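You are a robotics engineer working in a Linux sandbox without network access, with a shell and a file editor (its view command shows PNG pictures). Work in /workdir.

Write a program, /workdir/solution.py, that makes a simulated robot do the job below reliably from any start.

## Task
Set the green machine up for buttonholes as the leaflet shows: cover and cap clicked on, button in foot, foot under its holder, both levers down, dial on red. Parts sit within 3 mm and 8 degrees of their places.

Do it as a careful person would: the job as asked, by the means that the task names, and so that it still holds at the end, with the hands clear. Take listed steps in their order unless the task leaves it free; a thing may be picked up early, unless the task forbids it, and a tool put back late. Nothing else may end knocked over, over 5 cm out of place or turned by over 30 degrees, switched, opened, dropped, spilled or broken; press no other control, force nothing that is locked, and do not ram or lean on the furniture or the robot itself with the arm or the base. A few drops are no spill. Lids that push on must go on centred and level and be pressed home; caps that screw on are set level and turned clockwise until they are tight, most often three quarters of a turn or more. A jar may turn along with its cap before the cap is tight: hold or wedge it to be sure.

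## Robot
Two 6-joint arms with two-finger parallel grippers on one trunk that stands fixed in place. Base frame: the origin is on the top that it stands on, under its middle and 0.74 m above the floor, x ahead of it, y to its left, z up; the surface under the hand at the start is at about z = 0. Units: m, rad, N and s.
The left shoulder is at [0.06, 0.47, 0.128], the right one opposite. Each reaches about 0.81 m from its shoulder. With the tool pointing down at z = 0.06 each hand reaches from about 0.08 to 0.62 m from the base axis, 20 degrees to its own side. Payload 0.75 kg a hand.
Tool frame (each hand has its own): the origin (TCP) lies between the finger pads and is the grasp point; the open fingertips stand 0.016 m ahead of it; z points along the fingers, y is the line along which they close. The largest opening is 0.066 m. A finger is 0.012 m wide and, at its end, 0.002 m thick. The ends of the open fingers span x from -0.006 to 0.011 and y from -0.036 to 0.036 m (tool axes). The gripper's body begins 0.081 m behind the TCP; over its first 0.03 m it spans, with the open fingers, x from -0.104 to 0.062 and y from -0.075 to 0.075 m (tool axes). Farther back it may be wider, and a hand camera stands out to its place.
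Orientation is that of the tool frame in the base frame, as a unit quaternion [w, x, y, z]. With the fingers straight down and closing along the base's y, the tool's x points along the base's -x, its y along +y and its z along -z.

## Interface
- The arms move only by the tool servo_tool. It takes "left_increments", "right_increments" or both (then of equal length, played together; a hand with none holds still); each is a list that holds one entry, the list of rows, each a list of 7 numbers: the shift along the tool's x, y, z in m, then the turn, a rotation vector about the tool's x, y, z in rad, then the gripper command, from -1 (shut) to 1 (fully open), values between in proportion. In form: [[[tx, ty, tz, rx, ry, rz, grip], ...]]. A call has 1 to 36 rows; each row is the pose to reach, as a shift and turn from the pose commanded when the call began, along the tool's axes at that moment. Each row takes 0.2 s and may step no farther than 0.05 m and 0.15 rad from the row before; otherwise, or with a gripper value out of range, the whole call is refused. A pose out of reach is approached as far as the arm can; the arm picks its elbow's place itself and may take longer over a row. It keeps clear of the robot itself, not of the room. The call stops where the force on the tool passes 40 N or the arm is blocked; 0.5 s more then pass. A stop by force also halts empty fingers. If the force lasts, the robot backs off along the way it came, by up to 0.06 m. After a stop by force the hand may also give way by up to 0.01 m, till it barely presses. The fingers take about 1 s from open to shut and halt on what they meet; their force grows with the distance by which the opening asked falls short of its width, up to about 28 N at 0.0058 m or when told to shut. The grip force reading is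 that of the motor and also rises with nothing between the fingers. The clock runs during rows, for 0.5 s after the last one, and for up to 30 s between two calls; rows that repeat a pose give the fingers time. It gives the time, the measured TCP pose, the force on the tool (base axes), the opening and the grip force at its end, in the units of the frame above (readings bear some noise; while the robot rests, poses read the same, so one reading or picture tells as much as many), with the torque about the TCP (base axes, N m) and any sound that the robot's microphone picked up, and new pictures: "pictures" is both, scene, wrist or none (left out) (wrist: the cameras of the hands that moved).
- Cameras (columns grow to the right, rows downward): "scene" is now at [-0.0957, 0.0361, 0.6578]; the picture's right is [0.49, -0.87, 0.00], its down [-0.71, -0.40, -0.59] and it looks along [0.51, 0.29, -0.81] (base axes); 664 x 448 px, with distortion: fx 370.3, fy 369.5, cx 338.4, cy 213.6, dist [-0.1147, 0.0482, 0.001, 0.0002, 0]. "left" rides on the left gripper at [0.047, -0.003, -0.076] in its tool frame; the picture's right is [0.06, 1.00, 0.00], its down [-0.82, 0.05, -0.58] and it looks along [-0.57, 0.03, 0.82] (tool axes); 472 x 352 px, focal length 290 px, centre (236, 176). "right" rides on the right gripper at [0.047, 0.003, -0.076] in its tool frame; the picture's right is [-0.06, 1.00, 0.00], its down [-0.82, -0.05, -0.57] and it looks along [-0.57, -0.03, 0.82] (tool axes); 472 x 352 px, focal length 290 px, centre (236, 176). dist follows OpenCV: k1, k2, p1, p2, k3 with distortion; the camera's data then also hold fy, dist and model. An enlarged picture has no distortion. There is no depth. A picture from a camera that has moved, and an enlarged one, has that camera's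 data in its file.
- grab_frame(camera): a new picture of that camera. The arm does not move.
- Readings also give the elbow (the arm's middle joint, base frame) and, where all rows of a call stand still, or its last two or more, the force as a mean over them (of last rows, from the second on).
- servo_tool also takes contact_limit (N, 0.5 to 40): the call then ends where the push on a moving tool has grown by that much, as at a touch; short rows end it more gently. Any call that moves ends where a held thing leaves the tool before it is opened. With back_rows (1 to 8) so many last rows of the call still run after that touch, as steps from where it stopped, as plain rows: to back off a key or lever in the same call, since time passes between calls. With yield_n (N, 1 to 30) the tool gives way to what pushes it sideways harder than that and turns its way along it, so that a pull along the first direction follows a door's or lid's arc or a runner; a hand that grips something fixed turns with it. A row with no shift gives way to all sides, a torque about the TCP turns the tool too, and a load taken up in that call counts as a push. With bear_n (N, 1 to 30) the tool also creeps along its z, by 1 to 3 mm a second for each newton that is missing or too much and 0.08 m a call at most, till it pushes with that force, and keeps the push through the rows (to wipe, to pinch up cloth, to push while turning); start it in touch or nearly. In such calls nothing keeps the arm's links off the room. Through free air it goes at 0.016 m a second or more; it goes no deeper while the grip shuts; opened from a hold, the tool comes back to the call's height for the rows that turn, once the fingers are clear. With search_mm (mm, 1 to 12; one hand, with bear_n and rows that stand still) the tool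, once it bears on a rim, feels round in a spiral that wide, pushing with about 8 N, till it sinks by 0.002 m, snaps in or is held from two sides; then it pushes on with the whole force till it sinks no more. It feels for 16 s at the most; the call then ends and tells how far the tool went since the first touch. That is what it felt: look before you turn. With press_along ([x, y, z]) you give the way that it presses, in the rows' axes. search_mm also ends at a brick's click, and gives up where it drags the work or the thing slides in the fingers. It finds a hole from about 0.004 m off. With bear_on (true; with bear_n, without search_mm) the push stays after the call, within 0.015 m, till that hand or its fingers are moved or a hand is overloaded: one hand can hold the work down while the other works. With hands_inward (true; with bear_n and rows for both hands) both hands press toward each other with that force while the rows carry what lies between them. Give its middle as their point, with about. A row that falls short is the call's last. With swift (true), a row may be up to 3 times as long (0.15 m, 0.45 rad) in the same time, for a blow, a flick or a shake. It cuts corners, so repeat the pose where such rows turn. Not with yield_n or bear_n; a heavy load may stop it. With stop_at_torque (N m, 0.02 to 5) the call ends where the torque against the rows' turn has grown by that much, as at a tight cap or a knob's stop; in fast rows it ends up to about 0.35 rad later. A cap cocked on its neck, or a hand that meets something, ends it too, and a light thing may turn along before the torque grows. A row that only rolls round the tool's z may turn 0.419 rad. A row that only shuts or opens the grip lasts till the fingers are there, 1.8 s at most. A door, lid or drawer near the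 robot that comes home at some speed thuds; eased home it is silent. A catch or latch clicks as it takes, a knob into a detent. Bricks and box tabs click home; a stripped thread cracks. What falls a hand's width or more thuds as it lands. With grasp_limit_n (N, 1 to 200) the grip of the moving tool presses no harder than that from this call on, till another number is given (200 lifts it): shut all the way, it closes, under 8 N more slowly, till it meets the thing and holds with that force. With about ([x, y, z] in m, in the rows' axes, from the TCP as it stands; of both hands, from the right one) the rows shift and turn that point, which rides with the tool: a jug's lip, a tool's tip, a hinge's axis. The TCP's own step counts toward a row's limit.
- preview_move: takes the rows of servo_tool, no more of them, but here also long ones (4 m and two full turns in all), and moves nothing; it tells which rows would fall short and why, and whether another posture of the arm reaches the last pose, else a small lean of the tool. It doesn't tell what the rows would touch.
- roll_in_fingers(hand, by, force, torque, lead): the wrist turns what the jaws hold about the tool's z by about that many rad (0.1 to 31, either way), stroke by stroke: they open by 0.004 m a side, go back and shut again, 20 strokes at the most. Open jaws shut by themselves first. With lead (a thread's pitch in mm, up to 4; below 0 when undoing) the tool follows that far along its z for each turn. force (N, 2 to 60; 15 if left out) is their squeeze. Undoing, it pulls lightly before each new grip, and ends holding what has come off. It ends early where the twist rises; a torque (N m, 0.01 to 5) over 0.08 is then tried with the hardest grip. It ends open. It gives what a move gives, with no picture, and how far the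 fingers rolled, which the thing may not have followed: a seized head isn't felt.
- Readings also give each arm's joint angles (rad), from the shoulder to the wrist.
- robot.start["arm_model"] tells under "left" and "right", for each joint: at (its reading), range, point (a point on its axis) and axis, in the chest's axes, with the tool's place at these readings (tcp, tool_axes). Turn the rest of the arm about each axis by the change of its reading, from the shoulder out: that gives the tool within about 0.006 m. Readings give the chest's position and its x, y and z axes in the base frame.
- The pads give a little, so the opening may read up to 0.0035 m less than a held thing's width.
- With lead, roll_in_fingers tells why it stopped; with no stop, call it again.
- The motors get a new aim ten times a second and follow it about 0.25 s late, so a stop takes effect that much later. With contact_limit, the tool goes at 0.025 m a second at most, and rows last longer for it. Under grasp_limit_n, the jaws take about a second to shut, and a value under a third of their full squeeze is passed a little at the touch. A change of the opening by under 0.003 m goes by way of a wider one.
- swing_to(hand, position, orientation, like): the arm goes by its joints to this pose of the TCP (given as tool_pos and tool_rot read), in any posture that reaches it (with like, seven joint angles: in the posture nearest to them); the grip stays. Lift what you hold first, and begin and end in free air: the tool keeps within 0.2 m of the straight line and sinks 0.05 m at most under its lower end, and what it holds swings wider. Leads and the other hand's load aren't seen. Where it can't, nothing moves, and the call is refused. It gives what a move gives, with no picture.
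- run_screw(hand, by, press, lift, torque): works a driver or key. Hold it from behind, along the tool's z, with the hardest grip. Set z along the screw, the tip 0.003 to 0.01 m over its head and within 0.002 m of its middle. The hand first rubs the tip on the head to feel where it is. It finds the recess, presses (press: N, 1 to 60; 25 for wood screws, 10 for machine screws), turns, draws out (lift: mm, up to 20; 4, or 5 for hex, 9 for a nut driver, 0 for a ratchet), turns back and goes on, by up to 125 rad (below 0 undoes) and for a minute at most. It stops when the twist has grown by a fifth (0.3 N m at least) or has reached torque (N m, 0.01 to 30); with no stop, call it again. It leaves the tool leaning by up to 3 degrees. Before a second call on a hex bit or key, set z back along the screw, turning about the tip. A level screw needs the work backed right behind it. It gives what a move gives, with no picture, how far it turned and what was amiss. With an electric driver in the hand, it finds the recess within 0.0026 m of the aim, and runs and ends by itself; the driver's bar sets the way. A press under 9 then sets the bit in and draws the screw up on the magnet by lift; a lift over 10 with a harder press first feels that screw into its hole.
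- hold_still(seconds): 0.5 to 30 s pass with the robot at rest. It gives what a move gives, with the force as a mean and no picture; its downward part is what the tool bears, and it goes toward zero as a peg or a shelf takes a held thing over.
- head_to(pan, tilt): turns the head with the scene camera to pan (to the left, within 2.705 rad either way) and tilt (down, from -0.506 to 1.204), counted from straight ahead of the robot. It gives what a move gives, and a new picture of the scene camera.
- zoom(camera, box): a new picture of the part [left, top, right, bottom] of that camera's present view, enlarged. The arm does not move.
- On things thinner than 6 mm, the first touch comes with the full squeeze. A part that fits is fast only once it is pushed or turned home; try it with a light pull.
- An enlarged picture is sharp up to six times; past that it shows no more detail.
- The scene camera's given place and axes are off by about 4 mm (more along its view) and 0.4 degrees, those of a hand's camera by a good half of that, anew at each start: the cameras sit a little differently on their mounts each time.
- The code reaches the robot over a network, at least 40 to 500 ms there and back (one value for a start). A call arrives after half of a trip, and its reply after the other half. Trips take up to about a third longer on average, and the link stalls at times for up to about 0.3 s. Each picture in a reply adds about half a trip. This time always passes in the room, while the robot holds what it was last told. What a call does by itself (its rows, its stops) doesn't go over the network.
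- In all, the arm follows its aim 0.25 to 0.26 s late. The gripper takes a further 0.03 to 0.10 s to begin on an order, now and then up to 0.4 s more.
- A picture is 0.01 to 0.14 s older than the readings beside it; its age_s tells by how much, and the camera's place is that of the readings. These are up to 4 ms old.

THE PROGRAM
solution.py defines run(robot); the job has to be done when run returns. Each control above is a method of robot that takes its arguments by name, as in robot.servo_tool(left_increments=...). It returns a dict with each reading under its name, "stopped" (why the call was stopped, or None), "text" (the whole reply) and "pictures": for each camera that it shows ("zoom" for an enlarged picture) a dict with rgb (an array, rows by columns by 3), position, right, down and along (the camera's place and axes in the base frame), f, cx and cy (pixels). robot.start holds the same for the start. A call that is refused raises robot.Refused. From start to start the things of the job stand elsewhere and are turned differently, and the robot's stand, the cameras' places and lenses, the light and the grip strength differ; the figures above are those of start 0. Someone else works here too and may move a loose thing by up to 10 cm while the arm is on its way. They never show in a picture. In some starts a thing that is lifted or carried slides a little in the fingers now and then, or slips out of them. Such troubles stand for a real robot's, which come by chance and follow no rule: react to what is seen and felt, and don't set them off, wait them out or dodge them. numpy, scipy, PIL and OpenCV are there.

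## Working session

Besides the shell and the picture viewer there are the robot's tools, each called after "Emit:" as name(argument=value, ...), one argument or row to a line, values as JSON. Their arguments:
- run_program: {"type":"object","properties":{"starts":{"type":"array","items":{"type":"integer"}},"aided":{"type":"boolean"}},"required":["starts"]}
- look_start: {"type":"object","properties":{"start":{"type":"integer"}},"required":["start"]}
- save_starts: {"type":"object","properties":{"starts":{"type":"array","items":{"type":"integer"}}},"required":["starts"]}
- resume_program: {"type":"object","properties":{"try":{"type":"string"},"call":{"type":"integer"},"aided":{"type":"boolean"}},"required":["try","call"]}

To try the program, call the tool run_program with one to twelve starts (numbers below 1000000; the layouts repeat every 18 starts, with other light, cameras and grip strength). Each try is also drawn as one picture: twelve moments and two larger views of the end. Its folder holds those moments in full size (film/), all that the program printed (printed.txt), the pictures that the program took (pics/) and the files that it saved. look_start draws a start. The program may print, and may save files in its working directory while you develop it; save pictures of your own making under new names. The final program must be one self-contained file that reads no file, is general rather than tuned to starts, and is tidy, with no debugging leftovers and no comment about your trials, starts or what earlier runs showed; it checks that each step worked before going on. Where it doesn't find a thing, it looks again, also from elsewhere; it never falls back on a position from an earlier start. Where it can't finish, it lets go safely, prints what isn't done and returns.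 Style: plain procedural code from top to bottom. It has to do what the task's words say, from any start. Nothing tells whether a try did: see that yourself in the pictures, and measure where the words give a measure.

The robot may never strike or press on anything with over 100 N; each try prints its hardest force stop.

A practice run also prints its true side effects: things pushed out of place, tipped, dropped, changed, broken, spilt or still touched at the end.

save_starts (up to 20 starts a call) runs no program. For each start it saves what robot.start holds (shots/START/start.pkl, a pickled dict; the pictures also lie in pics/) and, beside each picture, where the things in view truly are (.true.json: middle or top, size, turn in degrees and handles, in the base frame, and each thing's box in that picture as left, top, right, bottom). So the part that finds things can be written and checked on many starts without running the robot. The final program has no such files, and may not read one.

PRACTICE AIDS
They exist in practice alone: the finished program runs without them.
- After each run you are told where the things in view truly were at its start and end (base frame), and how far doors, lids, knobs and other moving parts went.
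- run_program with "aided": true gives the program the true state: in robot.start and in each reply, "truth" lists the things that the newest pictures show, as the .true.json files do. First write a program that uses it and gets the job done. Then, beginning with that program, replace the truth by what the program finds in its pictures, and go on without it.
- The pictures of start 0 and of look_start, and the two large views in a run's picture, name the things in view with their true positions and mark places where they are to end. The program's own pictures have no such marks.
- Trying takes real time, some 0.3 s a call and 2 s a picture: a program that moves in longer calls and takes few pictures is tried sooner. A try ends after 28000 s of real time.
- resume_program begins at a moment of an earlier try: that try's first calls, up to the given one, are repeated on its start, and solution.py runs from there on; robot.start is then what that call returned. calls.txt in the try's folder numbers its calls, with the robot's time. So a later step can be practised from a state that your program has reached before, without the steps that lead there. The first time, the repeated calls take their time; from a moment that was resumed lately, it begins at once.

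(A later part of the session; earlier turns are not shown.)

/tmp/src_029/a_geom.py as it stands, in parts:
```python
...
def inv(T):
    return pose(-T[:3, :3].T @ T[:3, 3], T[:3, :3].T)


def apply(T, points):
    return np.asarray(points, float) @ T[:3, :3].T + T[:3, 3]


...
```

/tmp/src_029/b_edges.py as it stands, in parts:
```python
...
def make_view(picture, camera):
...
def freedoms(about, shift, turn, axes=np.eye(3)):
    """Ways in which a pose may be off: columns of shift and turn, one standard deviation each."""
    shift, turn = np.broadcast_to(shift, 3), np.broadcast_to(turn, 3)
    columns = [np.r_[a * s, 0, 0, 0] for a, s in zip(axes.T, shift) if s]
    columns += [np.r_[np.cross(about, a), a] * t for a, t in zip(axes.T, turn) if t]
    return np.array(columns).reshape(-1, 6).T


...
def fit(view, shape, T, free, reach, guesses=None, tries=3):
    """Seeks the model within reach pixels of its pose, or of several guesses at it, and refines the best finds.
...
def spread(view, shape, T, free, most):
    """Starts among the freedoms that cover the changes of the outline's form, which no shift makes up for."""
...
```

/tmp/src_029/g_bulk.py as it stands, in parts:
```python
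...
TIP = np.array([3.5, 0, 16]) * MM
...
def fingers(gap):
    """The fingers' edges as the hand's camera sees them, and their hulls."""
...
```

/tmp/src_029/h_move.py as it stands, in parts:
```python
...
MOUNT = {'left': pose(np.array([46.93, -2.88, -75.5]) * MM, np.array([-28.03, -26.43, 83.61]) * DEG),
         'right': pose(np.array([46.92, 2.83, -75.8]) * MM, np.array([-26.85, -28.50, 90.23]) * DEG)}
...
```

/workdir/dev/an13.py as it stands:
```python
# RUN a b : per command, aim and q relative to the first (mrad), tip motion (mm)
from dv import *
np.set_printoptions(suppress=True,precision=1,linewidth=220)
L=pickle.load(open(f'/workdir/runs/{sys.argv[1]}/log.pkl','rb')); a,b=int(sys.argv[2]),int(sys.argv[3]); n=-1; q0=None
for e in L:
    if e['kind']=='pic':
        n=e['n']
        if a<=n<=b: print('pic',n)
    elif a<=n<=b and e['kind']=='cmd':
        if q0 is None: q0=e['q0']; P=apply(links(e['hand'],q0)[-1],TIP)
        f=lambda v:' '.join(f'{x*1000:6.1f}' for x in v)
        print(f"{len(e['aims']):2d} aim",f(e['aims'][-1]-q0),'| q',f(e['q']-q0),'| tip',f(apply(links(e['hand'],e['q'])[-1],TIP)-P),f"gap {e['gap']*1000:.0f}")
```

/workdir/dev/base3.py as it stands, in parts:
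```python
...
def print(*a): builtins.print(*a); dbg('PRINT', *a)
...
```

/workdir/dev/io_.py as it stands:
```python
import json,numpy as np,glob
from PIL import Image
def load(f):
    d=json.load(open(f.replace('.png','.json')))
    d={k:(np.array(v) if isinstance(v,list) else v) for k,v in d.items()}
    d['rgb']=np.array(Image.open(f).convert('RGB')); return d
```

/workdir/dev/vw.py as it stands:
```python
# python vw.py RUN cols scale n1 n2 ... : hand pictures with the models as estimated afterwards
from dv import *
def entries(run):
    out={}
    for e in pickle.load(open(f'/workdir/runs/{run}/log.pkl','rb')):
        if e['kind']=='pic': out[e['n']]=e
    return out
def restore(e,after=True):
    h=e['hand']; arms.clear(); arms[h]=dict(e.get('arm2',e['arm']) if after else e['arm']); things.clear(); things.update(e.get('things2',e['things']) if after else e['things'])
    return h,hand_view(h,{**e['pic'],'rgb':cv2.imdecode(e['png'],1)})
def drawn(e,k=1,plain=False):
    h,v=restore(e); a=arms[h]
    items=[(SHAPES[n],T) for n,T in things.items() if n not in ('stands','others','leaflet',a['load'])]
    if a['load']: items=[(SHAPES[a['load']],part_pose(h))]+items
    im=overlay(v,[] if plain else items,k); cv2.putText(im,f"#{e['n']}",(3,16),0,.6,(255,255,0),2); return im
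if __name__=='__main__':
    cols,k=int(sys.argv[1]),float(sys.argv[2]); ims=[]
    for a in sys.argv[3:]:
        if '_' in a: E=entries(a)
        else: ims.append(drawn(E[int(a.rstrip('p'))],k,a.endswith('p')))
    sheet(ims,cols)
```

```bash
cd /workdir; cut -c1-230 runs/030_start28/detail.txt | head -70
```

```text
machine [353.2  86.7   0. ] [ 0.   0.  -0.2] offs [ 0.6 -4.6]
  find [('cam', [202.0, 474.0, 0.0]), ('bobbin', [248.0, 339.0, 0.0]), ('reel', [422.0, 503.0, 0.0]), ('button', [477.0, 303.0, 14.0]), ('felt', [459.0, 362.0, 14.0]), ('foot', [260.0, 69.0, 0.0]), ('basket', [305.0, 232.0, 0.0]),
  #0 sight machine 0.78 tool [  9.8 -11.4 -15.4] 4.4 
  #1 sight machine 0.74 tool [1.  4.5 4.7] 2.3 
  #2 sight machine 0.72 tool [1.2 6.8 3.8] 0.5 
  #3 sight machine 0.78 tool [-4.9  6.7  0.7] 2.4 
== basket call 19
  #4 sight basket 0.79 tool [-0.3 -0.4  0.5] 0.1 at [306.7 232.6   0. ] -48 truth [304.4 228.6] z0 yaw-48 tilt0
  #5 sight basket 0.78 tool [-0.1 -0.   0.1] 0.0 at [307.  232.6   0. ] -47 truth [304.4 228.6] z0 yaw-48 tilt0
  #6 feel 0.69 gap 33.6 d [-0.2 -0.   0.3] [ 0.2  0.4 -0.4] at [306.  232.5  29.2] yaw-47 tilt1.0 truth [302.4 229.6] z29 yaw-51 tilt1
  took basket ('left', False) lean -13
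  #7 feel 0.77 gap 33.6 d [ 0.2  0.  -0.3] [-0.1 -0.1  0.2] at [220.  209.9  30.9] yaw-1 tilt0.1 truth [217.4 201.6] z32 yaw-4 tilt0
  over [220.3 211.7   6.6] tilt 0.3
  down [218.4 214.1  -1.3] tilt 1.0
  release [218.4 214.1  -1.3] tilt 1.0
  #8 sight basket 0.80 tool [ 0.5 -0.6  0.8] 0.2 at [217.8 213.7   0. ] -4 truth [216.4 206.6] z0 yaw-4 tilt0
  #9 sight basket 0.76 tool [ 1.  -1.6  2.1] 0.6 at [217.6 213.6   0. ] -2 truth [216.4 206.6] z0 yaw-4 tilt0
  #10 sight basket 0.78 tool [0.  0.2 0.1] 0.1 at [217.7 213.    0. ] -2 truth [216.4 206.6] z0 yaw-4 tilt0
  #11 sight basket 0.75 tool [-0.2 -0.7  0.1] 0.2 at [218.2 214.7   0. ] -3 truth [217.4 208.6] z0 yaw-5 tilt0
  #12 sight basket 0.77 tool [-0.   0.2  0. ] 0.0 at [218.5 214.    0. ] -3 truth [217.4 208.6] z0 yaw-5 tilt0
  #13 sight basket 0.76 tool [-0.2 -1.1  0.1] 0.2 at [219.  217.5   0. ] -2 truth [218.4 211.6] z0 yaw-5 tilt0
  #14 sight basket 0.77 tool [-0.1  0.2 -0.1] 0.0 at [219.3 216.9   0. ] -3 truth [218.4 211.6] z0 yaw-5 tilt0
  #15 sight basket 0.75 tool [ 0.  -0.4  0.1] 0.1 at [219.2 218.4   0. ] -3 truth [218.4 212.6] z0 yaw-5 tilt0
  #16 sight basket 0.78 tool [-0.   0.1 -0. ] 0.0 at [219.4 217.8   0. ] -3 truth [218.4 212.6] z0 yaw-5 tilt0
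  #17 sight basket 0.74 tool [-0.2 -0.8  0.1] 0.2 at [220. 221.   0.] -2 truth [219.4 216.6] z0 yaw-4 tilt0
  #18 sight basket 0.78 tool [-0.1  0.2 -0.1] 0.0 at [220.4 220.4   0. ] -3 truth [219.4 216.6] z0 yaw-4 tilt0
  #19 sight basket 0.73 tool [-0.2 -0.7  0.1] 0.1 at [220.9 223.    0. ] -2 truth [221.4 218.6] z0 yaw-4 tilt0
  #20 sight basket 0.78 tool [-0.1  0.2 -0.2] 0.0 at [221.6 222.3   0. ] -2 truth [221.4 218.6] z0 yaw-4 tilt0
PRINT basket: the basket could not be taken
  #21 sight basket 0.73 tool [ 0.1 -0.3  0.1] 0.1 at [221.2 223.2   0. ] -2 truth [221.4 219.6] z0 yaw-4 tilt0
  #22 sight basket 0.77 tool [-0.   0.2 -0.1] 0.0 at [221.2 222.3   0. ] -2 truth [221.4 219.6] z0 yaw-4 tilt0
  #23 sight basket 0.73 tool [-0.1 -0.7  0.1] 0.1 at [221.3 225.1   0. ] -2 truth [221.4 221.6] z0 yaw-4 tilt0
  #24 sight basket 0.76 tool [-0.1  0.2 -0.1] 0.0 at [221.8 224.5   0. ] -2 truth [221.4 221.6] z0 yaw-4 tilt0
  #25 sight basket 0.75 tool [-0.  -0.2  0. ] 0.1 at [221.7 225.4   0. ] -2 truth [221.4 222.6] z0 yaw-4 tilt0
  #26 sight basket 0.78 tool [-0.   0.1 -0. ] 0.0 at [222.1 224.9   0. ] -2 truth [221.4 222.6] z0 yaw-4 tilt0
  #27 sight basket 0.72 tool [-0.  -0.5  0.1] 0.1 at [221.9 226.7   0. ] -2 truth [222.4 223.6] z0 yaw-4 tilt0
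  #28 sight basket 0.77 tool [-0.   0.2 -0.1] 0.0 at [221.9 226.2   0. ] -2 truth [222.4 223.6] z0 yaw-4 tilt0
  #29 sight basket 0.72 tool [-0.1 -0.4  0. ] 0.1 at [222.3 227.6   0. ] -2 truth [222.4 225.6] z0 yaw-4 tilt0
  #30 sight basket 0.76 tool [-0.   0.1  0. ] 0.0 at [222.6 227.2   0. ] -2 truth [222.4 225.6] z0 yaw-4 tilt0
  #31 sight basket 0.72 tool [-0.  -0.1  0. ] 0.0 at [222.6 227.6   0. ] -2 truth [223.4 224.6] z0 yaw-4 tilt0
  #32 sight basket 0.77 tool [-0.   0.2 -0.1] 0.0 at [222.9 226.9   0. ] -2 truth [223.4 224.6] z0 yaw-4 tilt0
PRINT basket: the basket could not be taken
  #33 sight machine 0.95 tool [-1.5 -1.  -1.9] 0.3 
  #34 sight machine 0.74 tool [1.6 0.6 2.3] 0.4 
  #35 sight machine 0.72 tool [ 1.7 -4.6 -1.1] 0.6 
  #36 sight machine 0.76 tool [-5.8  6.  -3.6] 1.6 
  #37 sight basket 0.71 tool [ 0.2 -3.6  2.4] 0.7 at [222.9 231.2   0. ] -1 truth [224.4 226.6] z0 yaw-4 tilt0
  #38 sight basket 0.77 tool [ 0.1 -0.   0.3] 0.1 at [223.5 230.7   0. ] -2 truth [224.4 226.6] z0 yaw-4 tilt0
  #39 sight basket 0.71 tool [-0.4 -1.   0.1] 0.2 at [224.1 233.5   0. ] -1 truth [225.4 229.6] z0 yaw-3 tilt0
  #40 sight basket 0.78 tool [-0.   0.1  0.1] 0.0 at [224.6 232.7   0. ] -1 truth [225.4 229.6] z0 yaw-3 tilt0
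  #41 sight basket 0.72 tool [-0.3 -0.6  0. ] 0.1 at [225.4 234.7   0. ] -1 truth [227.4 231.6] z0 yaw-3 tilt0
  #42 sight basket 0.76 tool [-0.   0.2  0. ] 0.0 at [225.8 234.    0. ] -1 truth [227.4 231.6] z0 yaw-3 tilt0
  #43 sight basket 0.72 tool [-0.1 -0.9  0.1] 0.2 at [226.  237.1   0. ] 0 truth [228.4 234.6] z0 yaw-2 tilt0
  #44 sight basket 0.77 tool [-0.1  0.1  0. ] 0.0 at [226.6 236.6   0. ] -0 truth [228.4 234.6] z0 yaw-2 tilt0
  #45 sight basket 0.71 tool [-0.1 -0.5 -0. ] 0.1 at [226.5 238.5   0. ] 0 truth [228.4 236.6] z0 yaw-2 tilt0
  #46 sight basket 0.78 tool [-0.1  0.1  0. ] 0.0 at [227.1 238.    0. ] -0 truth [228.4 236.6] z0 yaw-2 tilt0
  #47 sight basket 0.72 tool [ 0.  -0.2  0. ] 0.1 at [226.7 238.8   0. ] 0 truth [228.4 237.6] z0 yaw-2 tilt0
  #48 sight basket 0.78 tool [-0.   0.1 -0. ] 0.0 at [227.1 238.3   0. ] 0 truth [228.4 237.6] z0 yaw-2 tilt0
PRINT basket: the basket could not be taken
  #49 sight basket 0.72 tool [ 0.  -0.4  0. ] 0.1 at [226.8 239.7   0. ] 1 truth [229.4 238.6] z0 yaw-2 tilt0
  #50 sight basket 0.77 tool [-0.1  0.1  0. ] 0.0 at [227.3 239.2   0. ] 0 truth [229.4 238.6] z0 yaw-2 tilt0
  #51 sight basket 0.72 tool [ 0.  -0.3  0. ] 0.1 at [227.  240.4   0. ] 0 truth [229.4 239.6] z0 yaw-2 tilt0
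  #52 sight basket 0.78 tool [-0.1  0.1 -0.1] 0.0 at [227.5 239.9   0. ] 0 truth [229.4 239.6] z0 yaw-2 tilt0
  #53 sight basket 0.71 tool [ 0.  -0.5  0.1] 0.1 at [227.  241.8   0. ] 1 truth [229.4 240.6] z0 yaw-2 tilt0
  #54 sight basket 0.77 tool [-0.   0.2  0. ] 0.0 at [227.4 241.2   0. ] 0 truth [229.4 240.6] z0 yaw-2 tilt0
  #55 sight basket 0.71 tool [-0.2 -0.8  0.1] 0.1 at [227.9 244.2   0. ] 1 truth [230.4 243.6] z0 yaw-1 tilt0
  #56 sight basket 0.77 tool [-0.1  0.1 -0. ] 0.0 at [228.4 243.9   0. ] 0 truth [230.4 243.6] z0 yaw-1 tilt0
  #57 sight basket 0.72 tool [-0.  -0.4 -0. ] 0.1 at [228.1 245.4   0. ] 1 truth [231.4 245.6] z0 yaw-1 tilt0
  #58 sight basket 0.77 tool [-0.   0.1  0.1] 0.1 at [228.7 245.1   0. ] 0 truth [231.4 245.6] z0 yaw-1 tilt0
  #59 sight basket 0.73 tool [-0.1 -0.7  0. ] 0.1 at [228.6 248.2   0. ] 1 truth [231.4 248.6] z0 yaw-1 tilt0
```

```bash
cd /workdir/dev; python an13.py 030_start28 10 12; python vw.py 3 1.3 030_start28 8 9 10 10p 12 12p
```

```text
pic 10
 3 aim   16.1   28.5    8.8   26.2  -39.2  -23.6 | q   17.6   30.2    3.7   33.1  -32.5  -23.6 | tip    4.3   -1.3   -8.7 gap 49
 3 aim   44.3   49.9   10.6   56.5  -69.1  -32.7 | q   42.0   53.6    6.6   65.0  -60.1  -41.1 | tip   10.6   -1.3  -15.4 gap 49
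 4 aim   45.1   49.9   10.6   67.8  -74.9  -35.7 | q   47.4   55.0    5.8   72.6  -64.3  -39.2 | tip   12.3   -2.1  -15.4 gap 49
 4 aim   41.7   49.9   10.6   60.8  -81.5  -37.0 | q   45.9   55.2    6.5   73.5  -71.5  -39.5 | tip   11.2   -3.3  -16.0 gap 49
 3 aim   41.7   62.0   10.6   60.8  -81.5  -37.0 | q   44.1   58.6    7.5   78.5  -72.4  -47.0 | tip   10.9   -3.3  -16.9 gap 49
 2 aim   41.7   69.1   10.6   60.8  -81.5  -37.0 | q   40.8   61.1    7.6   82.0  -69.9  -37.0 | tip   10.6   -3.4  -17.2 gap 49
 2 aim   41.7   75.6   10.6   60.8  -81.5  -37.0 | q   40.9   61.5    7.3   81.8  -70.2  -36.5 | tip   10.6   -3.5  -17.3 gap 49
 2 aim   41.7   60.5   10.2   79.7  -74.0  -37.0 | q   40.3   61.4    7.4   82.4  -69.1  -37.5 | tip   10.5   -3.4  -17.2 gap 49
 1 aim   41.7   60.5   10.2   79.7  -74.0  -37.0 | q   42.1   61.4    8.1   86.1  -69.0  -38.4 | tip   11.4   -3.2  -17.0 gap 39
 1 aim   41.7   60.5   10.2   79.7  -74.0  -37.0 | q   42.2   61.6    8.4   86.8  -69.1  -39.6 | tip   11.4   -3.1  -17.1 gap 48
 5 aim   41.7   22.9   10.2   79.7  -74.0  -37.0 | q   46.1   37.9    7.7   87.9  -68.8  -39.2 | tip   13.0   -5.6  -10.0 gap 48
 7 aim  -68.8  -85.1  -30.5  -84.3   96.9   60.3 | q  -61.9  -70.0  -21.9  -71.9   95.5   56.5 | tip  -14.6    0.0   23.7 gap 48
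 5 aim  -71.1  -71.7  -31.3  -84.3   81.2   51.7 | q  -64.1  -70.2  -23.2  -71.9   88.4   50.1 | tip  -15.8   -2.0   23.6 gap 48
pic 11
 5 aim    0.3   -3.3   10.7   -0.3  -12.5    3.8 | q    1.0   -6.4    8.5    5.5   -5.0    5.7 | tip    0.1    1.5    0.1 gap 48
pic 12
 2 aim   21.4   25.1   14.1   32.9  -46.7  -13.8 | q   20.6   25.4   10.8   40.7  -35.4  -15.3 | tip    5.3    0.3   -8.5 gap 48
 3 aim   51.4   46.5   16.6   62.7  -80.5  -24.0 | q   50.5   40.9   14.0   68.2  -68.6  -25.5 | tip   12.1   -0.3  -13.6 gap 48
 4 aim   51.4   46.5   16.6   69.4  -85.4  -25.2 | q   50.9   44.0   16.2   79.6  -75.7  -32.2 | tip   12.3   -1.1  -14.6 gap 48
 5 aim   51.4   65.4   16.6   69.4  -85.4  -25.2 | q   52.1   55.1   13.4   78.1  -74.7  -27.7 | tip   12.6   -0.5  -17.3 gap 48
 2 aim   51.4   72.0   16.6   69.4  -85.4  -25.2 | q   51.9   55.6   13.1   77.8  -73.9  -27.4 | tip   12.6   -0.4  -17.3 gap 48
 2 aim   51.4   78.5   16.6   69.4  -85.4  -25.2 | q   51.0   55.8   13.1   78.3  -73.5  -28.8 | tip   12.4   -0.5  -17.3 gap 48
 2 aim   51.4   54.8   16.0   76.2  -77.3  -26.0 | q   50.7   55.4   13.4   79.2  -72.4  -25.4 | tip   12.6   -0.4  -17.1 gap 48
 1 aim   51.4   54.8   16.0   76.2  -77.3  -26.0 | q   55.2   54.5   13.6   80.1  -72.1  -23.3 | tip   13.9    0.2  -16.8 gap 39
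 1 aim   51.4   54.8   16.0   76.2  -77.3  -26.0 | q   55.9   54.4   14.0   79.5  -71.2  -23.7 | tip   14.1    0.7  -16.8 gap 48
 5 aim   51.4   16.9   16.0   76.2  -77.3  -26.0 | q   56.2   32.6   15.3   81.6  -71.1  -23.4 | tip   14.6   -1.5  -10.7 gap 48
 7 aim  -67.2  -90.5  -21.8  -80.0   86.1   63.3 | q  -62.2  -74.8  -14.0  -66.2   88.0   54.7 | tip  -14.7    0.7   23.3 gap 48
 5 aim  -59.2  -91.3  -11.0  -81.4   74.1   68.0 | q  -62.6  -78.9  -12.2  -66.9   85.7   52.9 | tip  -15.1    0.7   23.8 gap 48
```

View /workdir/pics/m.png

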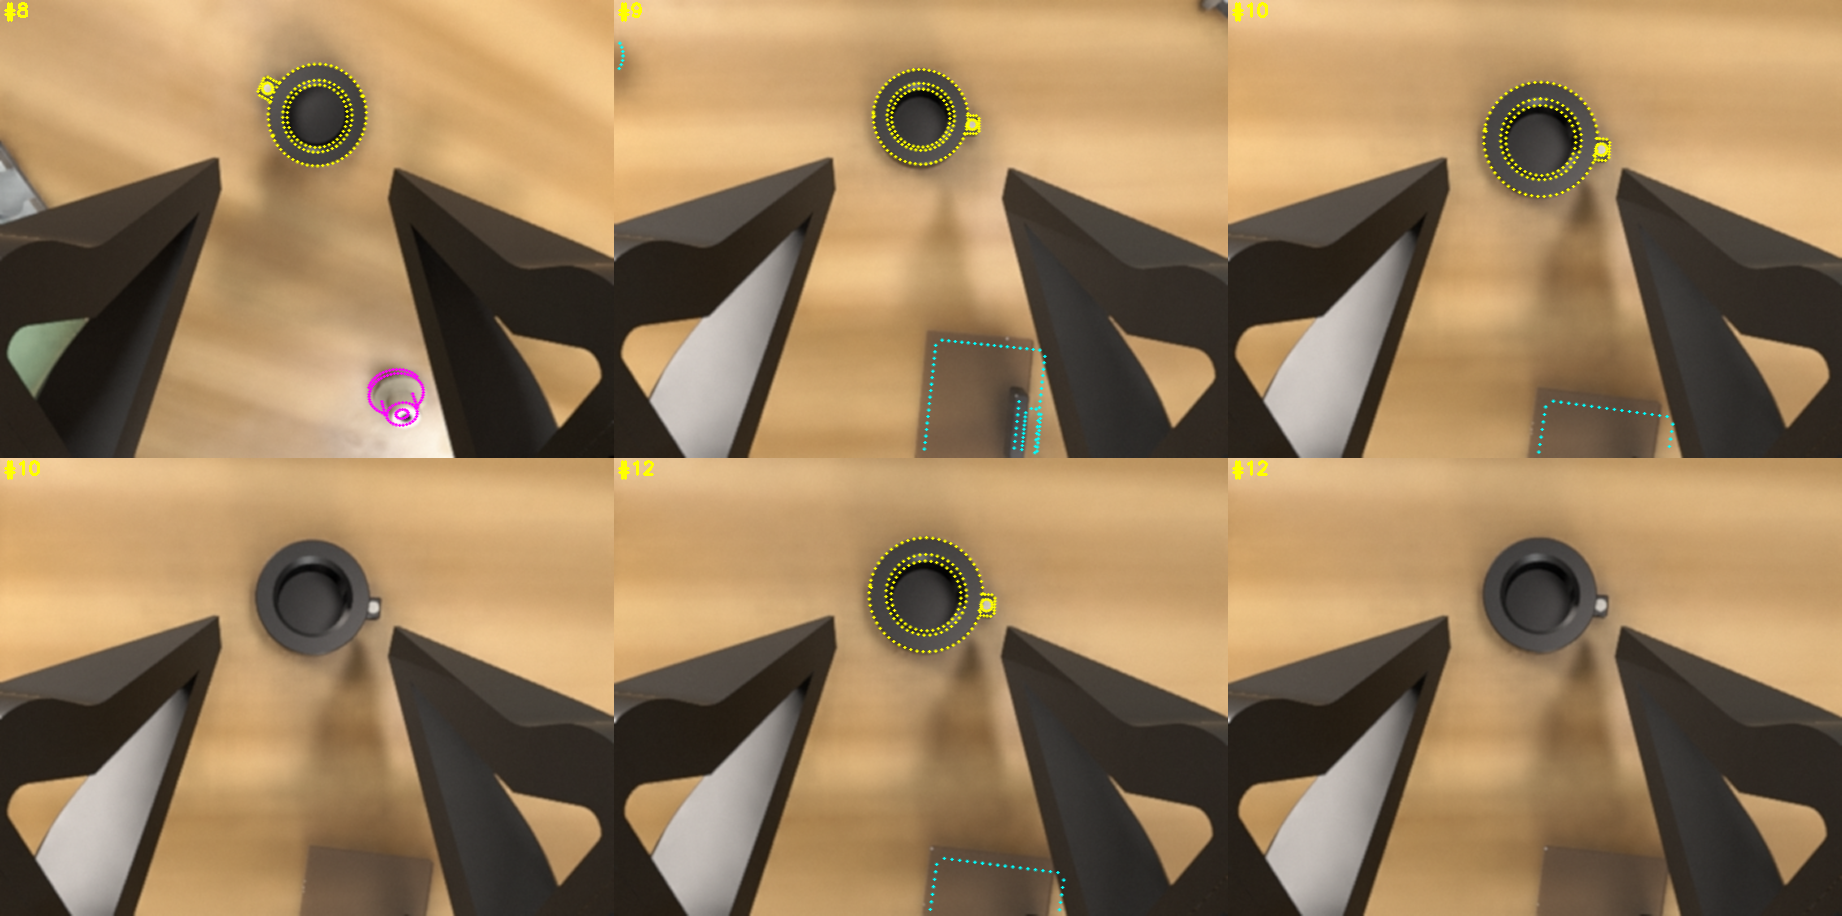

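```bash
cd /workdir/dev; cat dv.py | head -40; cat > mo1.py <<'E'
from vw import *
np.set_printoptions(suppress=True,precision=1,linewidth=220)
import glob
for run in sys.argv[1:]:
    E=entries(run)
    for h in ('left','right'):
        es=[e for e in E.values() if e['hand']==h]
        if not es: continue
        m=es[0]['arm']['mount']; d=inv(MOUNT[h])@m
        out=[]
        for e in es:
            if e['arm']['load']: continue
            v=make_view({**e['pic'],'rgb':cv2.imdecode(e['png'],1)},MOUNT[h])
            T,met=fit(v,fingers(e['arm']['gap']),np.eye(4),freedoms(MOUNT[h][:3,3],0.002,0.004),14)[:2]
            tip=apply(inv(MOUNT[h])@T,TIP)-apply(inv(MOUNT[h]),TIP)
            out.append((e['arm']['gap']*1000,met,*(tip*1000)))
        out=np.array(out); g=out[out[:,1]>0.6]
        used=(apply(inv(m),TIP)-apply(inv(MOUNT[h]),TIP))*1000
        print(run,h,'used',used,'f',round(es[0]['pic']['f']),'n',len(g),'/',len(out), *[f"| gap{lo}-{hi} {np.median(s[:,2:],0)} sd{s[:,4].std():.1f}" for lo,hi in ((0,36),(36,44),(44,55),(55,70)) for s in [g[(g[:,0]>lo)&(g[:,0]<=hi)]] if len(s)])
E
python mo1.py 030_start28 030_start20 030_start27 030_start18 030_start23 030_start32 030_start34 030_start21 030_start7 030_start29 030_start35
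```

```text
import sys,glob,os,pickle,json; sys.path.insert(0,'/workdir/dev')
from io_ import load
from PIL import Image
import numpy as np
np.set_printoptions(suppress=True,precision=3,linewidth=160)
for f in sorted(glob.glob('/workdir/src/[a-y]_*.py')): exec(compile(open(f).read(),f,'exec'))
def overlay(view,items,k=2,crop=None):
    im=cv2.resize(view['rgb'],None,fx=k,fy=k,interpolation=cv2.INTER_CUBIC)
    for (shape,T),col in zip(items,[(255,0,255),(0,255,255),(255,255,0),(0,255,0)]*9):
        _,px,n,t=outline(view,shape,T)
        for p in px: cv2.circle(im,tuple(np.round(((p+.5)*k-.5)*16).astype(int).tolist()),16,col,-1,cv2.LINE_AA,4)
    return im
def sheet(ims,cols,out='/workdir/pics/m.png'):
    W=max(i.shape[1] for i in ims);H=max(i.shape[0] for i in ims); cols=min(cols,len(ims))
    M=np.zeros((H*((len(ims)+cols-1)//cols),W*cols,3),np.uint8)
    for k,i in enumerate(ims): M[H*(k//cols):H*(k//cols)+i.shape[0],W*(k%cols):W*(k%cols)+i.shape[1]]=i
    Image.fromarray(M).save(out)
def lview(f):
    p=load(f); return make_view(p,camera_of(p))
def show(T): return f"{(T[:3,3]*1000).round(2)} {np.degrees(turn_of(T)).round(2)}"
def ortho(v,ax,val,r0,r1,k=8,T=np.eye(4),grid=10):
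    """plane axis=val (mm); horizontal range r0 of the first other axis, vertical r1 (upwards)"""
    o=[i for i in range(3) if i!=ax]
    a=np.arange(r0[0],r0[1],np.sign(r0[1]-r0[0])/k); b=np.arange(r1[1],r1[0],-np.sign(r1[1]-r1[0])/k)
    P=np.zeros((len(b),len(a),3)); P[...,ax]=val; P[...,o[0]]=a[None]; P[...,o[1]]=b[:,None]
    px=project(v,apply(T,P/1000)).astype(np.float32)
    im=cv2.remap(v['rgb'],px[...,0],px[...,1],cv2.INTER_CUBIC)
    im=np.clip(im*(170/np.percentile(im,90)),0,255).astype(np.uint8); g=im.copy()
    for t in range(-1000,1000,grid):
        if min(r0)<t<max(r0): c=int(abs(t-r0[0])*k); cv2.line(g,(c,0),(c,9999),(0,0,255)); cv2.putText(im,str(t),(c+1,12),0,.4,(255,255,0));cv2.putText(g,str(t),(c+1,12),0,.4,(255,255,0))
        if min(r1)<t<max(r1): c=int(abs(r1[1]-t)*k); cv2.line(g,(0,c),(9999,c),(0,0,255)); cv2.putText(im,str(t),(1,c-1),0,.4,(255,255,0));cv2.putText(g,str(t),(1,c-1),0,.4,(255,255,0))
    return cv2.addWeighted(im,.65,g,.35,0)
030_start28 left used [0. 0. 0.] f 290 n 67 / 67 | gap44-55 [-0.5  3.2  6.2] sd1.4 | gap55-70 [-1.1  3.9  3.9] sd0.2
030_start28 right used [0. 0. 0.] f 290 n 4 / 4 | gap55-70 [ 1.6 -0.3 -3.9] sd0.2
030_start20 left used [ 0.8 -0.6  1.1] f 290 n 64 / 64 | gap0-36 [ 0.7 -0.5  0.9] sd0.1 | gap36-44 [ 0.7 -0.6  1. ] sd0.1 | gap44-55 [ 0.7 -0.6  1.2] sd0.0 | gap55-70 [ 0.7 -0.6  1.1] sd0.0
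030_start20 right used [0.5 0.2 3.7] f 290 n 4 / 4 | gap55-70 [0.5 0.3 3.6] sd0.0
030_start27 left used [ 2.2 -0.7  1.3] f 290 n 30 / 32 | gap0-36 [ 2.2 -0.7  1.5] sd0.2 | gap36-44 [ 2.2 -0.8  1.4] sd0.2 | gap44-55 [ 2.2 -0.7  1.4] sd0.2 | gap55-70 [ 2.2 -0.7  1.4] sd0.0
030_start27 right used [ 1.1 -0.4  1.4] f 290 n 20 / 20 | gap0-36 [ 1.2 -0.4  1.4] sd0.2 | gap36-44 [ 1.1 -0.4  1.6] sd0.3 | gap55-70 [ 1.1 -0.4  1.2] sd0.0
030_start18 left used [ 4.2  1.9 -0.9] f 290 n 38 / 40 | gap0-36 [ 4.2  1.9 -0.8] sd0.3 | gap36-44 [ 4.2  1.9 -1. ] sd0.2 | gap44-55 [ 4.2  1.9 -0.8] sd0.1 | gap55-70 [ 4.2  1.9 -1. ] sd0.0
030_start18 right used [-0.9 -1.1 -2.2] f 290 n 18 / 18 | gap0-36 [-0.9 -1.1 -1.8] sd0.2 | gap36-44 [-0.9 -1.1 -2.1] sd0.2 | gap55-70 [-0.9 -1.  -2.2] sd0.0
030_start23 left used [ 0.7 -2.9 -2.7] f 290 n 53 / 55 | gap0-36 [ 1.3 -2.3 -4.1] sd0.3 | gap36-44 [ 1.3 -2.3 -4.3] sd0.2 | gap44-55 [ 1.3 -2.2 -4.6] sd0.1 | gap55-70 [ 1.3 -2.2 -4.7] sd0.0
030_start23 right used [-0.6  0.5  0.9] f 290 n 27 / 27 | gap0-36 [-0.7  0.4  1.3] sd0.3 | gap36-44 [-0.7  0.4  1.1] sd0.1 | gap55-70 [-0.7  0.5  0.9] sd0.1
030_start32 left used [ 3.  -1.1 -0.2] f 290 n 26 / 26 | gap0-36 [ 3.  -1.  -0.2] sd0.5 | gap36-44 [ 2.9 -1.1 -0.2] sd0.3 | gap44-55 [ 2.9 -1.  -0.3] sd0.1 | gap55-70 [ 2.9 -1.  -0.3] sd0.1
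030_start32 right used [-0.5  1.4  1.1] f 290 n 4 / 4 | gap55-70 [-0.4  1.4  1.1] sd0.0
030_start34 left used [-0.7 -1.   0.6] f 290 n 36 / 38 | gap0-36 [-0.8 -0.9  0.4] sd0.4 | gap36-44 [-0.8 -1.   0.7] sd0.4 | gap44-55 [-0.8 -1.   0.5] sd0.1 | gap55-70 [-0.8 -1.   0.5] sd0.0
030_start34 right used [ 1.2  1.6 -0.4] f 290 n 16 / 16 | gap0-36 [1.2 1.5 0.3] sd0.3 | gap36-44 [1.2 1.5 0. ] sd0.2 | gap55-70 [ 1.2  1.6 -0.4] sd0.0
030_start21 left used [-0.6 -0.6  2.6] f 290 n 39 / 41 | gap0-36 [-0.6 -0.6  2.9] sd0.4 | gap36-44 [-0.6 -0.5  2.4] sd0.4 | gap44-55 [-0.6 -0.6  2.9] sd0.1 | gap55-70 [-0.6 -0.5  2.5] sd0.0
030_start21 right used [-0.1 -0.4  1. ] f 290 n 20 / 20 | gap0-36 [-0.2 -0.5  1.3] sd0.3 | gap36-44 [-0.2 -0.5  1.2] sd0.2 | gap55-70 [-0.2 -0.4  1. ] sd0.0
030_start7 left used [1.5 0.6 0.1] f 290 n 38 / 40 | gap0-36 [ 1.5  0.7 -0. ] sd0.3 | gap36-44 [1.5 0.6 0.2] sd0.1 | gap44-55 [1.5 0.6 0.4] sd0.2 | gap55-70 [ 1.5  0.7 -0. ] sd0.0
030_start7 right used [-1.8  0.  -1.5] f 290 n 32 / 32 | gap0-36 [-1.8 -0.  -1.1] sd0.2 | gap36-44 [-1.8 -0.1 -1.1] sd0.2 | gap55-70 [-1.8  0.1 -1.6] sd0.0
030_start29 left used [-1.4 -0.5  1.1] f 290 n 44 / 46 | gap0-36 [-1.4 -0.5  1.4] sd0.2 | gap36-44 [-1.4 -0.5  1.4] sd0.1 | gap44-55 [-1.4 -0.5  1.3] sd0.1 | gap55-70 [-1.4 -0.5  1.1] sd0.0
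030_start29 right used [ 0.9  0.1 -0.9] f 290 n 25 / 25 | gap0-36 [ 1.   0.  -0.3] sd0.2 | gap36-44 [ 0.9 -0.  -0.5] sd0.3 | gap55-70 [ 0.9  0.1 -0.9] sd0.0
030_start35 left used [-1.1  1.6  2.3] f 290 n 49 / 51 | gap0-36 [-1.   1.6  2.7] sd0.3 | gap36-44 [-1.   1.6  2.5] sd0.2 | gap44-55 [-1.   1.6  2.4] sd0.1 | gap55-70 [-1.   1.7  2.3] sd0.0
030_start35 right used [ 3.6 -1.1 -0.3] f 290 n 16 / 16 | gap0-36 [ 3.6 -1.1  0. ] sd0.5 | gap36-44 [ 3.6 -1.1  0.1] sd0.2 | gap55-70 [ 3.5 -1.1 -0.2] sd0.0
```

Emit:
save_starts(
  starts=[28,23,33,32,100,101,102,103,104,105,106,107,108,109,110,111,112,113,114,115],
)

```text
shots/28: start.pkl, pics/000_scene.true.json, pics/000_right.true.json, pics/000_left.true.json
shots/23: start.pkl, pics/000_scene.true.json, pics/000_right.true.json, pics/000_left.true.json
shots/33: start.pkl, pics/000_scene.true.json, pics/000_right.true.json, pics/000_left.true.json
shots/32: start.pkl, pics/000_scene.true.json, pics/000_right.true.json, pics/000_left.true.json
shots/100: start.pkl, pics/000_scene.true.json, pics/000_right.true.json, pics/000_left.true.json
shots/101: start.pkl, pics/000_scene.true.json, pics/000_right.true.json, pics/000_left.true.json
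shots/102: start.pkl, pics/000_scene.true.json, pics/000_right.true.json, pics/000_left.true.json
shots/103: start.pkl, pics/000_scene.true.json, pics/000_right.true.json, pics/000_left.true.json
shots/104: start.pkl, pics/000_scene.true.json, pics/000_right.true.json, pics/000_left.true.json
shots/105: start.pkl, pics/000_scene.true.json, pics/000_right.true.json, pics/000_left.true.json
shots/106: start.pkl, pics/000_scene.true.json, pics/000_right.true.json, pics/000_left.true.json
shots/107: start.pkl, pics/000_scene.true.json, pics/000_right.true.json, pics/000_left.true.json
shots/108: start.pkl, pics/000_scene.true.json, pics/000_right.true.json, pics/000_left.true.json
shots/109: start.pkl, pics/000_scene.true.json, pics/000_right.true.json, pics/000_left.true.json
shots/110: start.pkl, pics/000_scene.true.json, pics/000_right.true.json, pics/000_left.true.json
shots/111: start.pkl, pics/000_scene.true.json, pics/000_right.true.json, pics/000_left.true.json
shots/112: start.pkl, pics/000_scene.true.json, pics/000_right.true.json, pics/000_left.true.json
shots/113: start.pkl, pics/000_scene.true.json, pics/000_right.true.json, pics/000_left.true.json
shots/114: start.pkl, pics/000_scene.true.json, pics/000_right.true.json, pics/000_left.true.json
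shots/115: start.pkl, pics/000_scene.true.json, pics/000_right.true.json, pics/000_left.true.json
```

```bash
cd /workdir; cut -c1-230 runs/030_start32/detail.txt | awk '/== cam/,0' | head -60; cut -c1-330 runs/030_start33/detail.txt | grep -v "#" | tail -40
```

```text
== cam call 180
  #32 sight cam 0.80 tool [-0.2  1.  -0.1] 0.2 at [219.9 335.2   0. ] 27 truth [221.4 332.1] z0 yaw25 tilt0
  #33 sight cam 0.81 tool [ 0.1  0.2 -0. ] 0.1 at [219.9 334.9   0. ] 26 truth [221.4 332.1] z0 yaw25 tilt0
  #34 sight cam 0.76 tool [ 0.  -0.  -0.1] 0.0 at [219.9 335.1   0. ] 27 truth [221.4 332.1] z0 yaw25 tilt0
  #35 feel 0.74 gap 34.3 d [-0.2  0.1  0.6] [-0.1 -0.2  0.5] at [220.1 335.4  30.1] yaw26 tilt0.8 truth [221.4 333.1] z31 yaw25 tilt1
  took cam ('left', False) lean -12
  #36 feel 0.68 gap 34.3 d [-0.1 -0.1 -0. ] [-0.1  0.   0.3] at [219.1 212.   28.8] yaw-45 tilt0.5 truth [219.4 210.1] z29 yaw-47 tilt1
  over [221.  209.9   6.5] tilt 0.3
  down [219.9 212.3  -0.3] tilt 1.0
  release [219.9 212.3  -0.3] tilt 1.0
  #37 sight cam 0.81 tool [-0.4 -0.   0.4] 0.0 at [221.9 213.3   0. ] -46 truth [222.4 212.1] z0 yaw-47 tilt0
    ! 404.3 left hand out of reach, approached as far as the arm can: row 10 (row 10: the arm would meet the robot's body; short by 0.012 m and 0.0 rad)
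PRINT cam: the left arm was stopped on its way
    ! 418.4 left hand out of reach, approached as far as the arm can: row 23 (row 23: the arm would meet the robot's body; short by 0.004 m and 0.017 rad)
PRINT cam: the left arm was stopped on its way
  #38 sight machine 0.99 tool [-0.9  0.3 -0.2] 0.3 
  #39 sight machine 0.75 tool [ 1.2 -0.2  0.2] 0.4 
  #40 sight machine 0.52 tool [0. 0. 0.] 0.0 
  #41 sight machine 0.84 tool [-1.  -2.3  0.9] 0.4 
  #42 sight machine 0.63 tool [ 1.3  1.5 -2.7] 1.0 
    ! 491.5 left hand out of reach, approached as far as the arm can: row 24 (row 24: the arm would meet the robot's body; short by 0.007 m and 0.0 rad)
PRINT cam: the left arm was stopped on its way
    ! 505.8 left hand out of reach, approached as far as the arm can: row 24 (row 24: the arm would meet the robot's body; short by 0.007 m and 0.0 rad)
PRINT cam: the left arm was stopped on its way
  #43 sight cam 0.73 tool [2.1 1.3 0.8] 0.4 at [220.3 211.4   0. ] -45 truth [222.4 212.1] z0 yaw-47 tilt0
  #44 sight cam 0.69 tool [0.2 0.1 0.2] 0.1 at [220.2 210.5   0. ] -45 truth [222.4 212.1] z0 yaw-47 tilt0
    ! 543.7 left hand out of reach, approached as far as the arm can: row 6 (row 6: the arm would meet the robot's body; short by 0.01 m and 0.0 rad)
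    ! 545.7 left hand out of reach, approached as far as the arm can: row 2 (row 2: the arm would meet the robot's body; short by 0.004 m and 0.017 rad)
PRINT cam: the left arm was stopped on its way
PRINT Stopped: the step with the cam kept failing. Not done: cam, spindle, felt, reel, cap, foot, lifter, button, trip, dial.
  find [('reel', None)]
  find [('reel', None)]
  find [('reel', None)]
  find [('reel', None)]
  find [('reel', None)]
  find [('reel', None)]
PRINT reel: the reel was not found
  find [('reel', None)]
  find [('reel', None)]
  find [('reel', None)]
  find [('reel', None)]
  find [('reel', None)]
  find [('reel', None)]
  find [('reel', None)]
PRINT reel: the reel was not found
  find [('reel', None)]
  find [('reel', None)]
  find [('reel', None)]
  find [('reel', None)]
  find [('reel', None)]
  find [('reel', None)]
  find [('reel', None)]
PRINT reel: the reel was not found
  find [('reel', None)]
  find [('reel', None)]
  find [('reel', None)]
  find [('reel', None)]
  find [('reel', None)]
  find [('reel', None)]
  find [('reel', None)]
PRINT reel: the reel was not found
  find [('reel', None)]
  find [('reel', None)]
  find [('reel', None)]
  find [('reel', None)]
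  find [('reel', None)]
  find [('reel', None)]
  find [('reel', None)]
PRINT reel: the reel was not found
PRINT Stopped: the step with the reel kept failing. Not done: reel, cap, foot, lifter, button, trip, dial.
```

```bash
cd /workdir/dev; cat > mo2.py <<'E'
from vw import *
import time
np.set_printoptions(suppress=True,precision=1,linewidth=220)
def one(pic,h,gap,mode):
    v=make_view(pic,MOUNT[h]); sh=fingers(gap)
    if mode==0: T,met=fit(v,sh,np.eye(4),freedoms(MOUNT[h][:3,3],0.002,0.004),14)[:2]
    else:
        free=freedoms(MOUNT[h][:3,3],(0.002,0.002,0.003),0.004,MOUNT[h][:3,:3])
        T,met=fit(v,sh,np.eye(4),free,26,spread(v,sh,np.eye(4),free,40),8)[:2]
    return met,(apply(inv(MOUNT[h])@T,TIP)-apply(inv(MOUNT[h]),TIP))*1000
for s in sorted(int(d) for d in os.listdir('/workdir/shots')):
    st=pickle.load(open(f'/workdir/shots/{s}/start.pkl','rb'))
    o=''
    for h in ('left','right'):
        t=time.time()
        r=[one(st['pictures'][h],h,st[h+'_finger_gap'],m) for m in (0,1)]
        o+=f" | {h} {r[0][0]:.2f} {r[0][1]} -> {r[1][0]:.2f} {r[1][1]} {'***' if np.abs(r[0][1]-r[1][1]).max()>0.0005*1000 else ''}"
    print(s,o,f'{time.time()-t:.1f}')
E
python mo2.py
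```

```text
0  | left 0.96 [-0.2 -0.4  1.3] -> 0.96 [-0.2 -0.5  1.3]  | right 0.98 [ 0.7 -1.5 -0.9] -> 0.98 [ 0.7 -1.5 -0.9]  0.2
1  | left 0.95 [-0.9  1.  -4.5] -> 0.95 [-0.9  1.  -4.6]  | right 0.96 [-3.2  2.   0.1] -> 0.96 [-3.2  2.   0.1]  0.2
2  | left 0.96 [-1.5 -0.1  1.4] -> 0.96 [-1.5 -0.1  1.4]  | right 0.99 [0.1 0.1 2.5] -> 0.99 [0.1 0.1 2.5]  0.2
3  | left 0.95 [-1.4  1.3  0.4] -> 0.95 [-1.4  1.3  0.4]  | right 0.95 [-0.1 -1.1  3.8] -> 0.94 [-0.1 -1.1  3.8]  0.2
4  | left 0.95 [-0.8  1.5  2.4] -> 0.95 [-0.8  1.5  2.4]  | right 0.88 [-0.8 -0.1 -1.3] -> 0.88 [-0.8 -0.1 -1.3]  0.2
5  | left 0.95 [ 0.6 -0.5  3.6] -> 0.95 [ 0.6 -0.6  3.6]  | right 0.99 [-0.5 -0.  -2.1] -> 0.99 [-0.5 -0.  -2.1]  0.2
6  | left 0.97 [-1.   0.8  1.9] -> 0.97 [-1.   0.8  1.9]  | right 0.97 [-0.4  0.5  1.5] -> 0.97 [-0.4  0.4  1.6]  0.2
7  | left 0.98 [1.5 0.6 0.1] -> 0.98 [1.5 0.6 0.1]  | right 0.97 [-1.8  0.  -1.5] -> 0.97 [-1.8  0.  -1.5]  0.2
8  | left 0.63 [ 1.  -0.7 -2.5] -> 0.95 [ 2.   0.5 -5.8] *** | right 0.98 [ 0.1 -0.1 -3.3] -> 0.98 [ 0.1 -0.1 -3.3]  0.2
9  | left 0.94 [0.2 1.2 0.9] -> 0.94 [0.2 1.2 1. ]  | right 0.94 [-1.2 -0.3 -3.5] -> 0.94 [-1.2 -0.3 -3.5]  0.2
10  | left 0.88 [-1.8  0.3 -1.6] -> 0.88 [-1.8  0.3 -1.6]  | right 0.89 [ 3.4 -1.5  2. ] -> 0.89 [ 3.4 -1.5  2. ]  0.2
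11  | left 0.98 [-2.4  0.8 -3.3] -> 0.98 [-2.4  0.8 -3.4]  | right 0.98 [ 1.2 -2.6 -2.4] -> 0.98 [ 1.2 -2.6 -2.4]  0.2
12  | left 0.96 [-0.4 -1.1 -2.6] -> 0.96 [-0.4 -1.1 -2.7]  | right 0.99 [0.2 0.3 1. ] -> 0.99 [0.2 0.3 1. ]  0.2
13  | left 0.97 [-1.9 -0.7 -1.4] -> 0.97 [-1.9 -0.7 -1.4]  | right 0.98 [ 0.1  1.3 -4.8] -> 0.98 [ 0.1  1.3 -4.8]  0.2
14  | left 0.95 [ 0.4  1.7 -2.8] -> 0.95 [ 0.4  1.8 -2.9]  | right 0.96 [-0.7  0.7 -0.9] -> 0.96 [-0.7  0.7 -0.9]  0.2
15  | left 0.95 [0.5 1.3 4.6] -> 0.95 [0.5 1.3 4.6]  | right 0.98 [0.9 0.5 4.7] -> 0.98 [0.9 0.5 4.7]  0.2
16  | left 0.85 [ 0.7  0.  -0. ] -> 0.85 [ 0.7  0.  -0. ]  | right 0.96 [2.1 0.1 1.9] -> 0.96 [2.1 0.1 1.9]  0.2
17  | left 0.95 [ 0.5 -0.4  2.2] -> 0.95 [ 0.5 -0.4  2.2]  | right 0.96 [-2.2  0.  -2.9] -> 0.96 [-2.2  0.  -2.9]  0.2
23  | left 0.66 [ 0.7 -2.9 -2.7] -> 0.97 [ 1.3 -2.2 -4.7] *** | right 0.99 [-0.6  0.5  0.9] -> 0.99 [-0.6  0.5  0.9]  0.2
28  | left 0.54 [-3.   4.4 -1.4] -> 0.91 [-0.4  3.   6.9] *** | right 0.52 [-2.1 -0.8  0.5] -> 0.94 [ 0.3  1.  -7.8] *** 0.2
32  | left 0.97 [ 3.  -1.1 -0.2] -> 0.97 [ 3.  -1.1 -0.2]  | right 0.96 [-0.5  1.4  1.1] -> 0.96 [-0.5  1.4  1.1]  0.2
33  | left 0.98 [ 0.1 -0.2 -2.2] -> 0.98 [ 0.1 -0.2 -2.2]  | right 0.96 [ 0.8  0.2 -0.4] -> 0.96 [ 0.8  0.2 -0.4]  0.2
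100  | left 0.96 [-1.2  0.1  2.1] -> 0.95 [-1.2  0.1  2.1]  | right 0.94 [-0.5  0.3 -1.3] -> 0.94 [-0.5  0.3 -1.3]  0.2
101  | left 0.96 [-0.6 -1.  -4.6] -> 0.97 [-0.6 -1.  -4.6]  | right 0.98 [-4.5 -1.4  1.5] -> 0.98 [-4.5 -1.4  1.6]  0.3
102  | left 0.96 [-1.4  2.6  4.1] -> 0.96 [-1.4  2.6  4.2]  | right 0.99 [ 0.6 -0.5  1.9] -> 0.99 [ 0.6 -0.5  1.9]  0.2
103  | left 0.92 [0.4 1.4 1.1] -> 0.92 [0.4 1.4 1.1]  | right 0.98 [-0.6  1.   2.1] -> 0.98 [-0.6  1.   2.1]  0.2
104  | left 0.93 [0.5 0.5 1.4] -> 0.93 [0.5 0.5 1.4]  | right 0.98 [ 0.5 -1.2 -3.3] -> 0.98 [ 0.5 -1.2 -3.3]  0.2
105  | left 0.97 [-2.6 -0.8  3.9] -> 0.97 [-2.6 -0.8  3.9]  | right 0.69 [ 4.  -1.5 -2.5] -> 0.96 [ 3.  -0.5 -5.2] *** 0.2
106  | left 0.93 [ 1.6  2.5 -3.4] -> 0.93 [ 1.6  2.5 -3.4]  | right 0.96 [-1.  -1.6 -0.3] -> 0.96 [-1.  -1.6 -0.3]  0.2
107  | left 0.79 [-0.8  1.   2.9] -> 0.79 [-0.8  1.   2.9]  | right 0.94 [-1.4 -1.6  4.1] -> 0.94 [-1.3 -1.7  4.3]  0.2
108  | left 0.99 [ 0.2 -0.9 -1.8] -> 0.99 [ 0.2 -0.9 -1.8]  | right 0.98 [-0.2  0.6  1.8] -> 0.98 [-0.2  0.6  1.8]  0.2
109  | left 0.96 [-1.6  0.4  0.6] -> 0.96 [-1.6  0.4  0.6]  | right 0.96 [-1.3 -0.7 -4.7] -> 0.96 [-1.3 -0.7 -4.8]  0.2
110  | left 0.63 [-2.9 -0.2 -3.4] -> 0.95 [-1.9  0.8 -6.4] *** | right 0.95 [-1.1  0.8  0.5] -> 0.95 [-1.1  0.8  0.5]  0.2
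111  | left 0.97 [-0.4  0.7 -0.3] -> 0.97 [-0.4  0.7 -0.3]  | right 0.98 [ 1.3 -0.6 -0.4] -> 0.98 [ 1.3 -0.6 -0.4]  0.2
112  | left 0.95 [ 0.4 -1.9 -0.9] -> 0.95 [ 0.4 -1.9 -0.9]  | right 0.86 [ 2.4 -0.4  0. ] -> 0.86 [ 2.4 -0.4  0. ]  0.2
113  | left 0.94 [-1.3  0.1  2.2] -> 0.94 [-1.3  0.1  2.2]  | right 0.99 [-0.8 -1.8 -1.3] -> 0.99 [-0.8 -1.8 -1.3]  0.2
114  | left 0.97 [0.  1.4 1.6] -> 0.97 [0.  1.4 1.6]  | right 0.92 [ 0.2  2.5 -0.1] -> 0.92 [ 0.2  2.5 -0.1]  0.2
115  | left 0.84 [ 1.3 -1.1  4.1] -> 0.85 [ 1.3 -1.1  4.1]  | right 0.97 [2.8 1.  1.3] -> 0.97 [2.8 1.  1.3]  0.2
```

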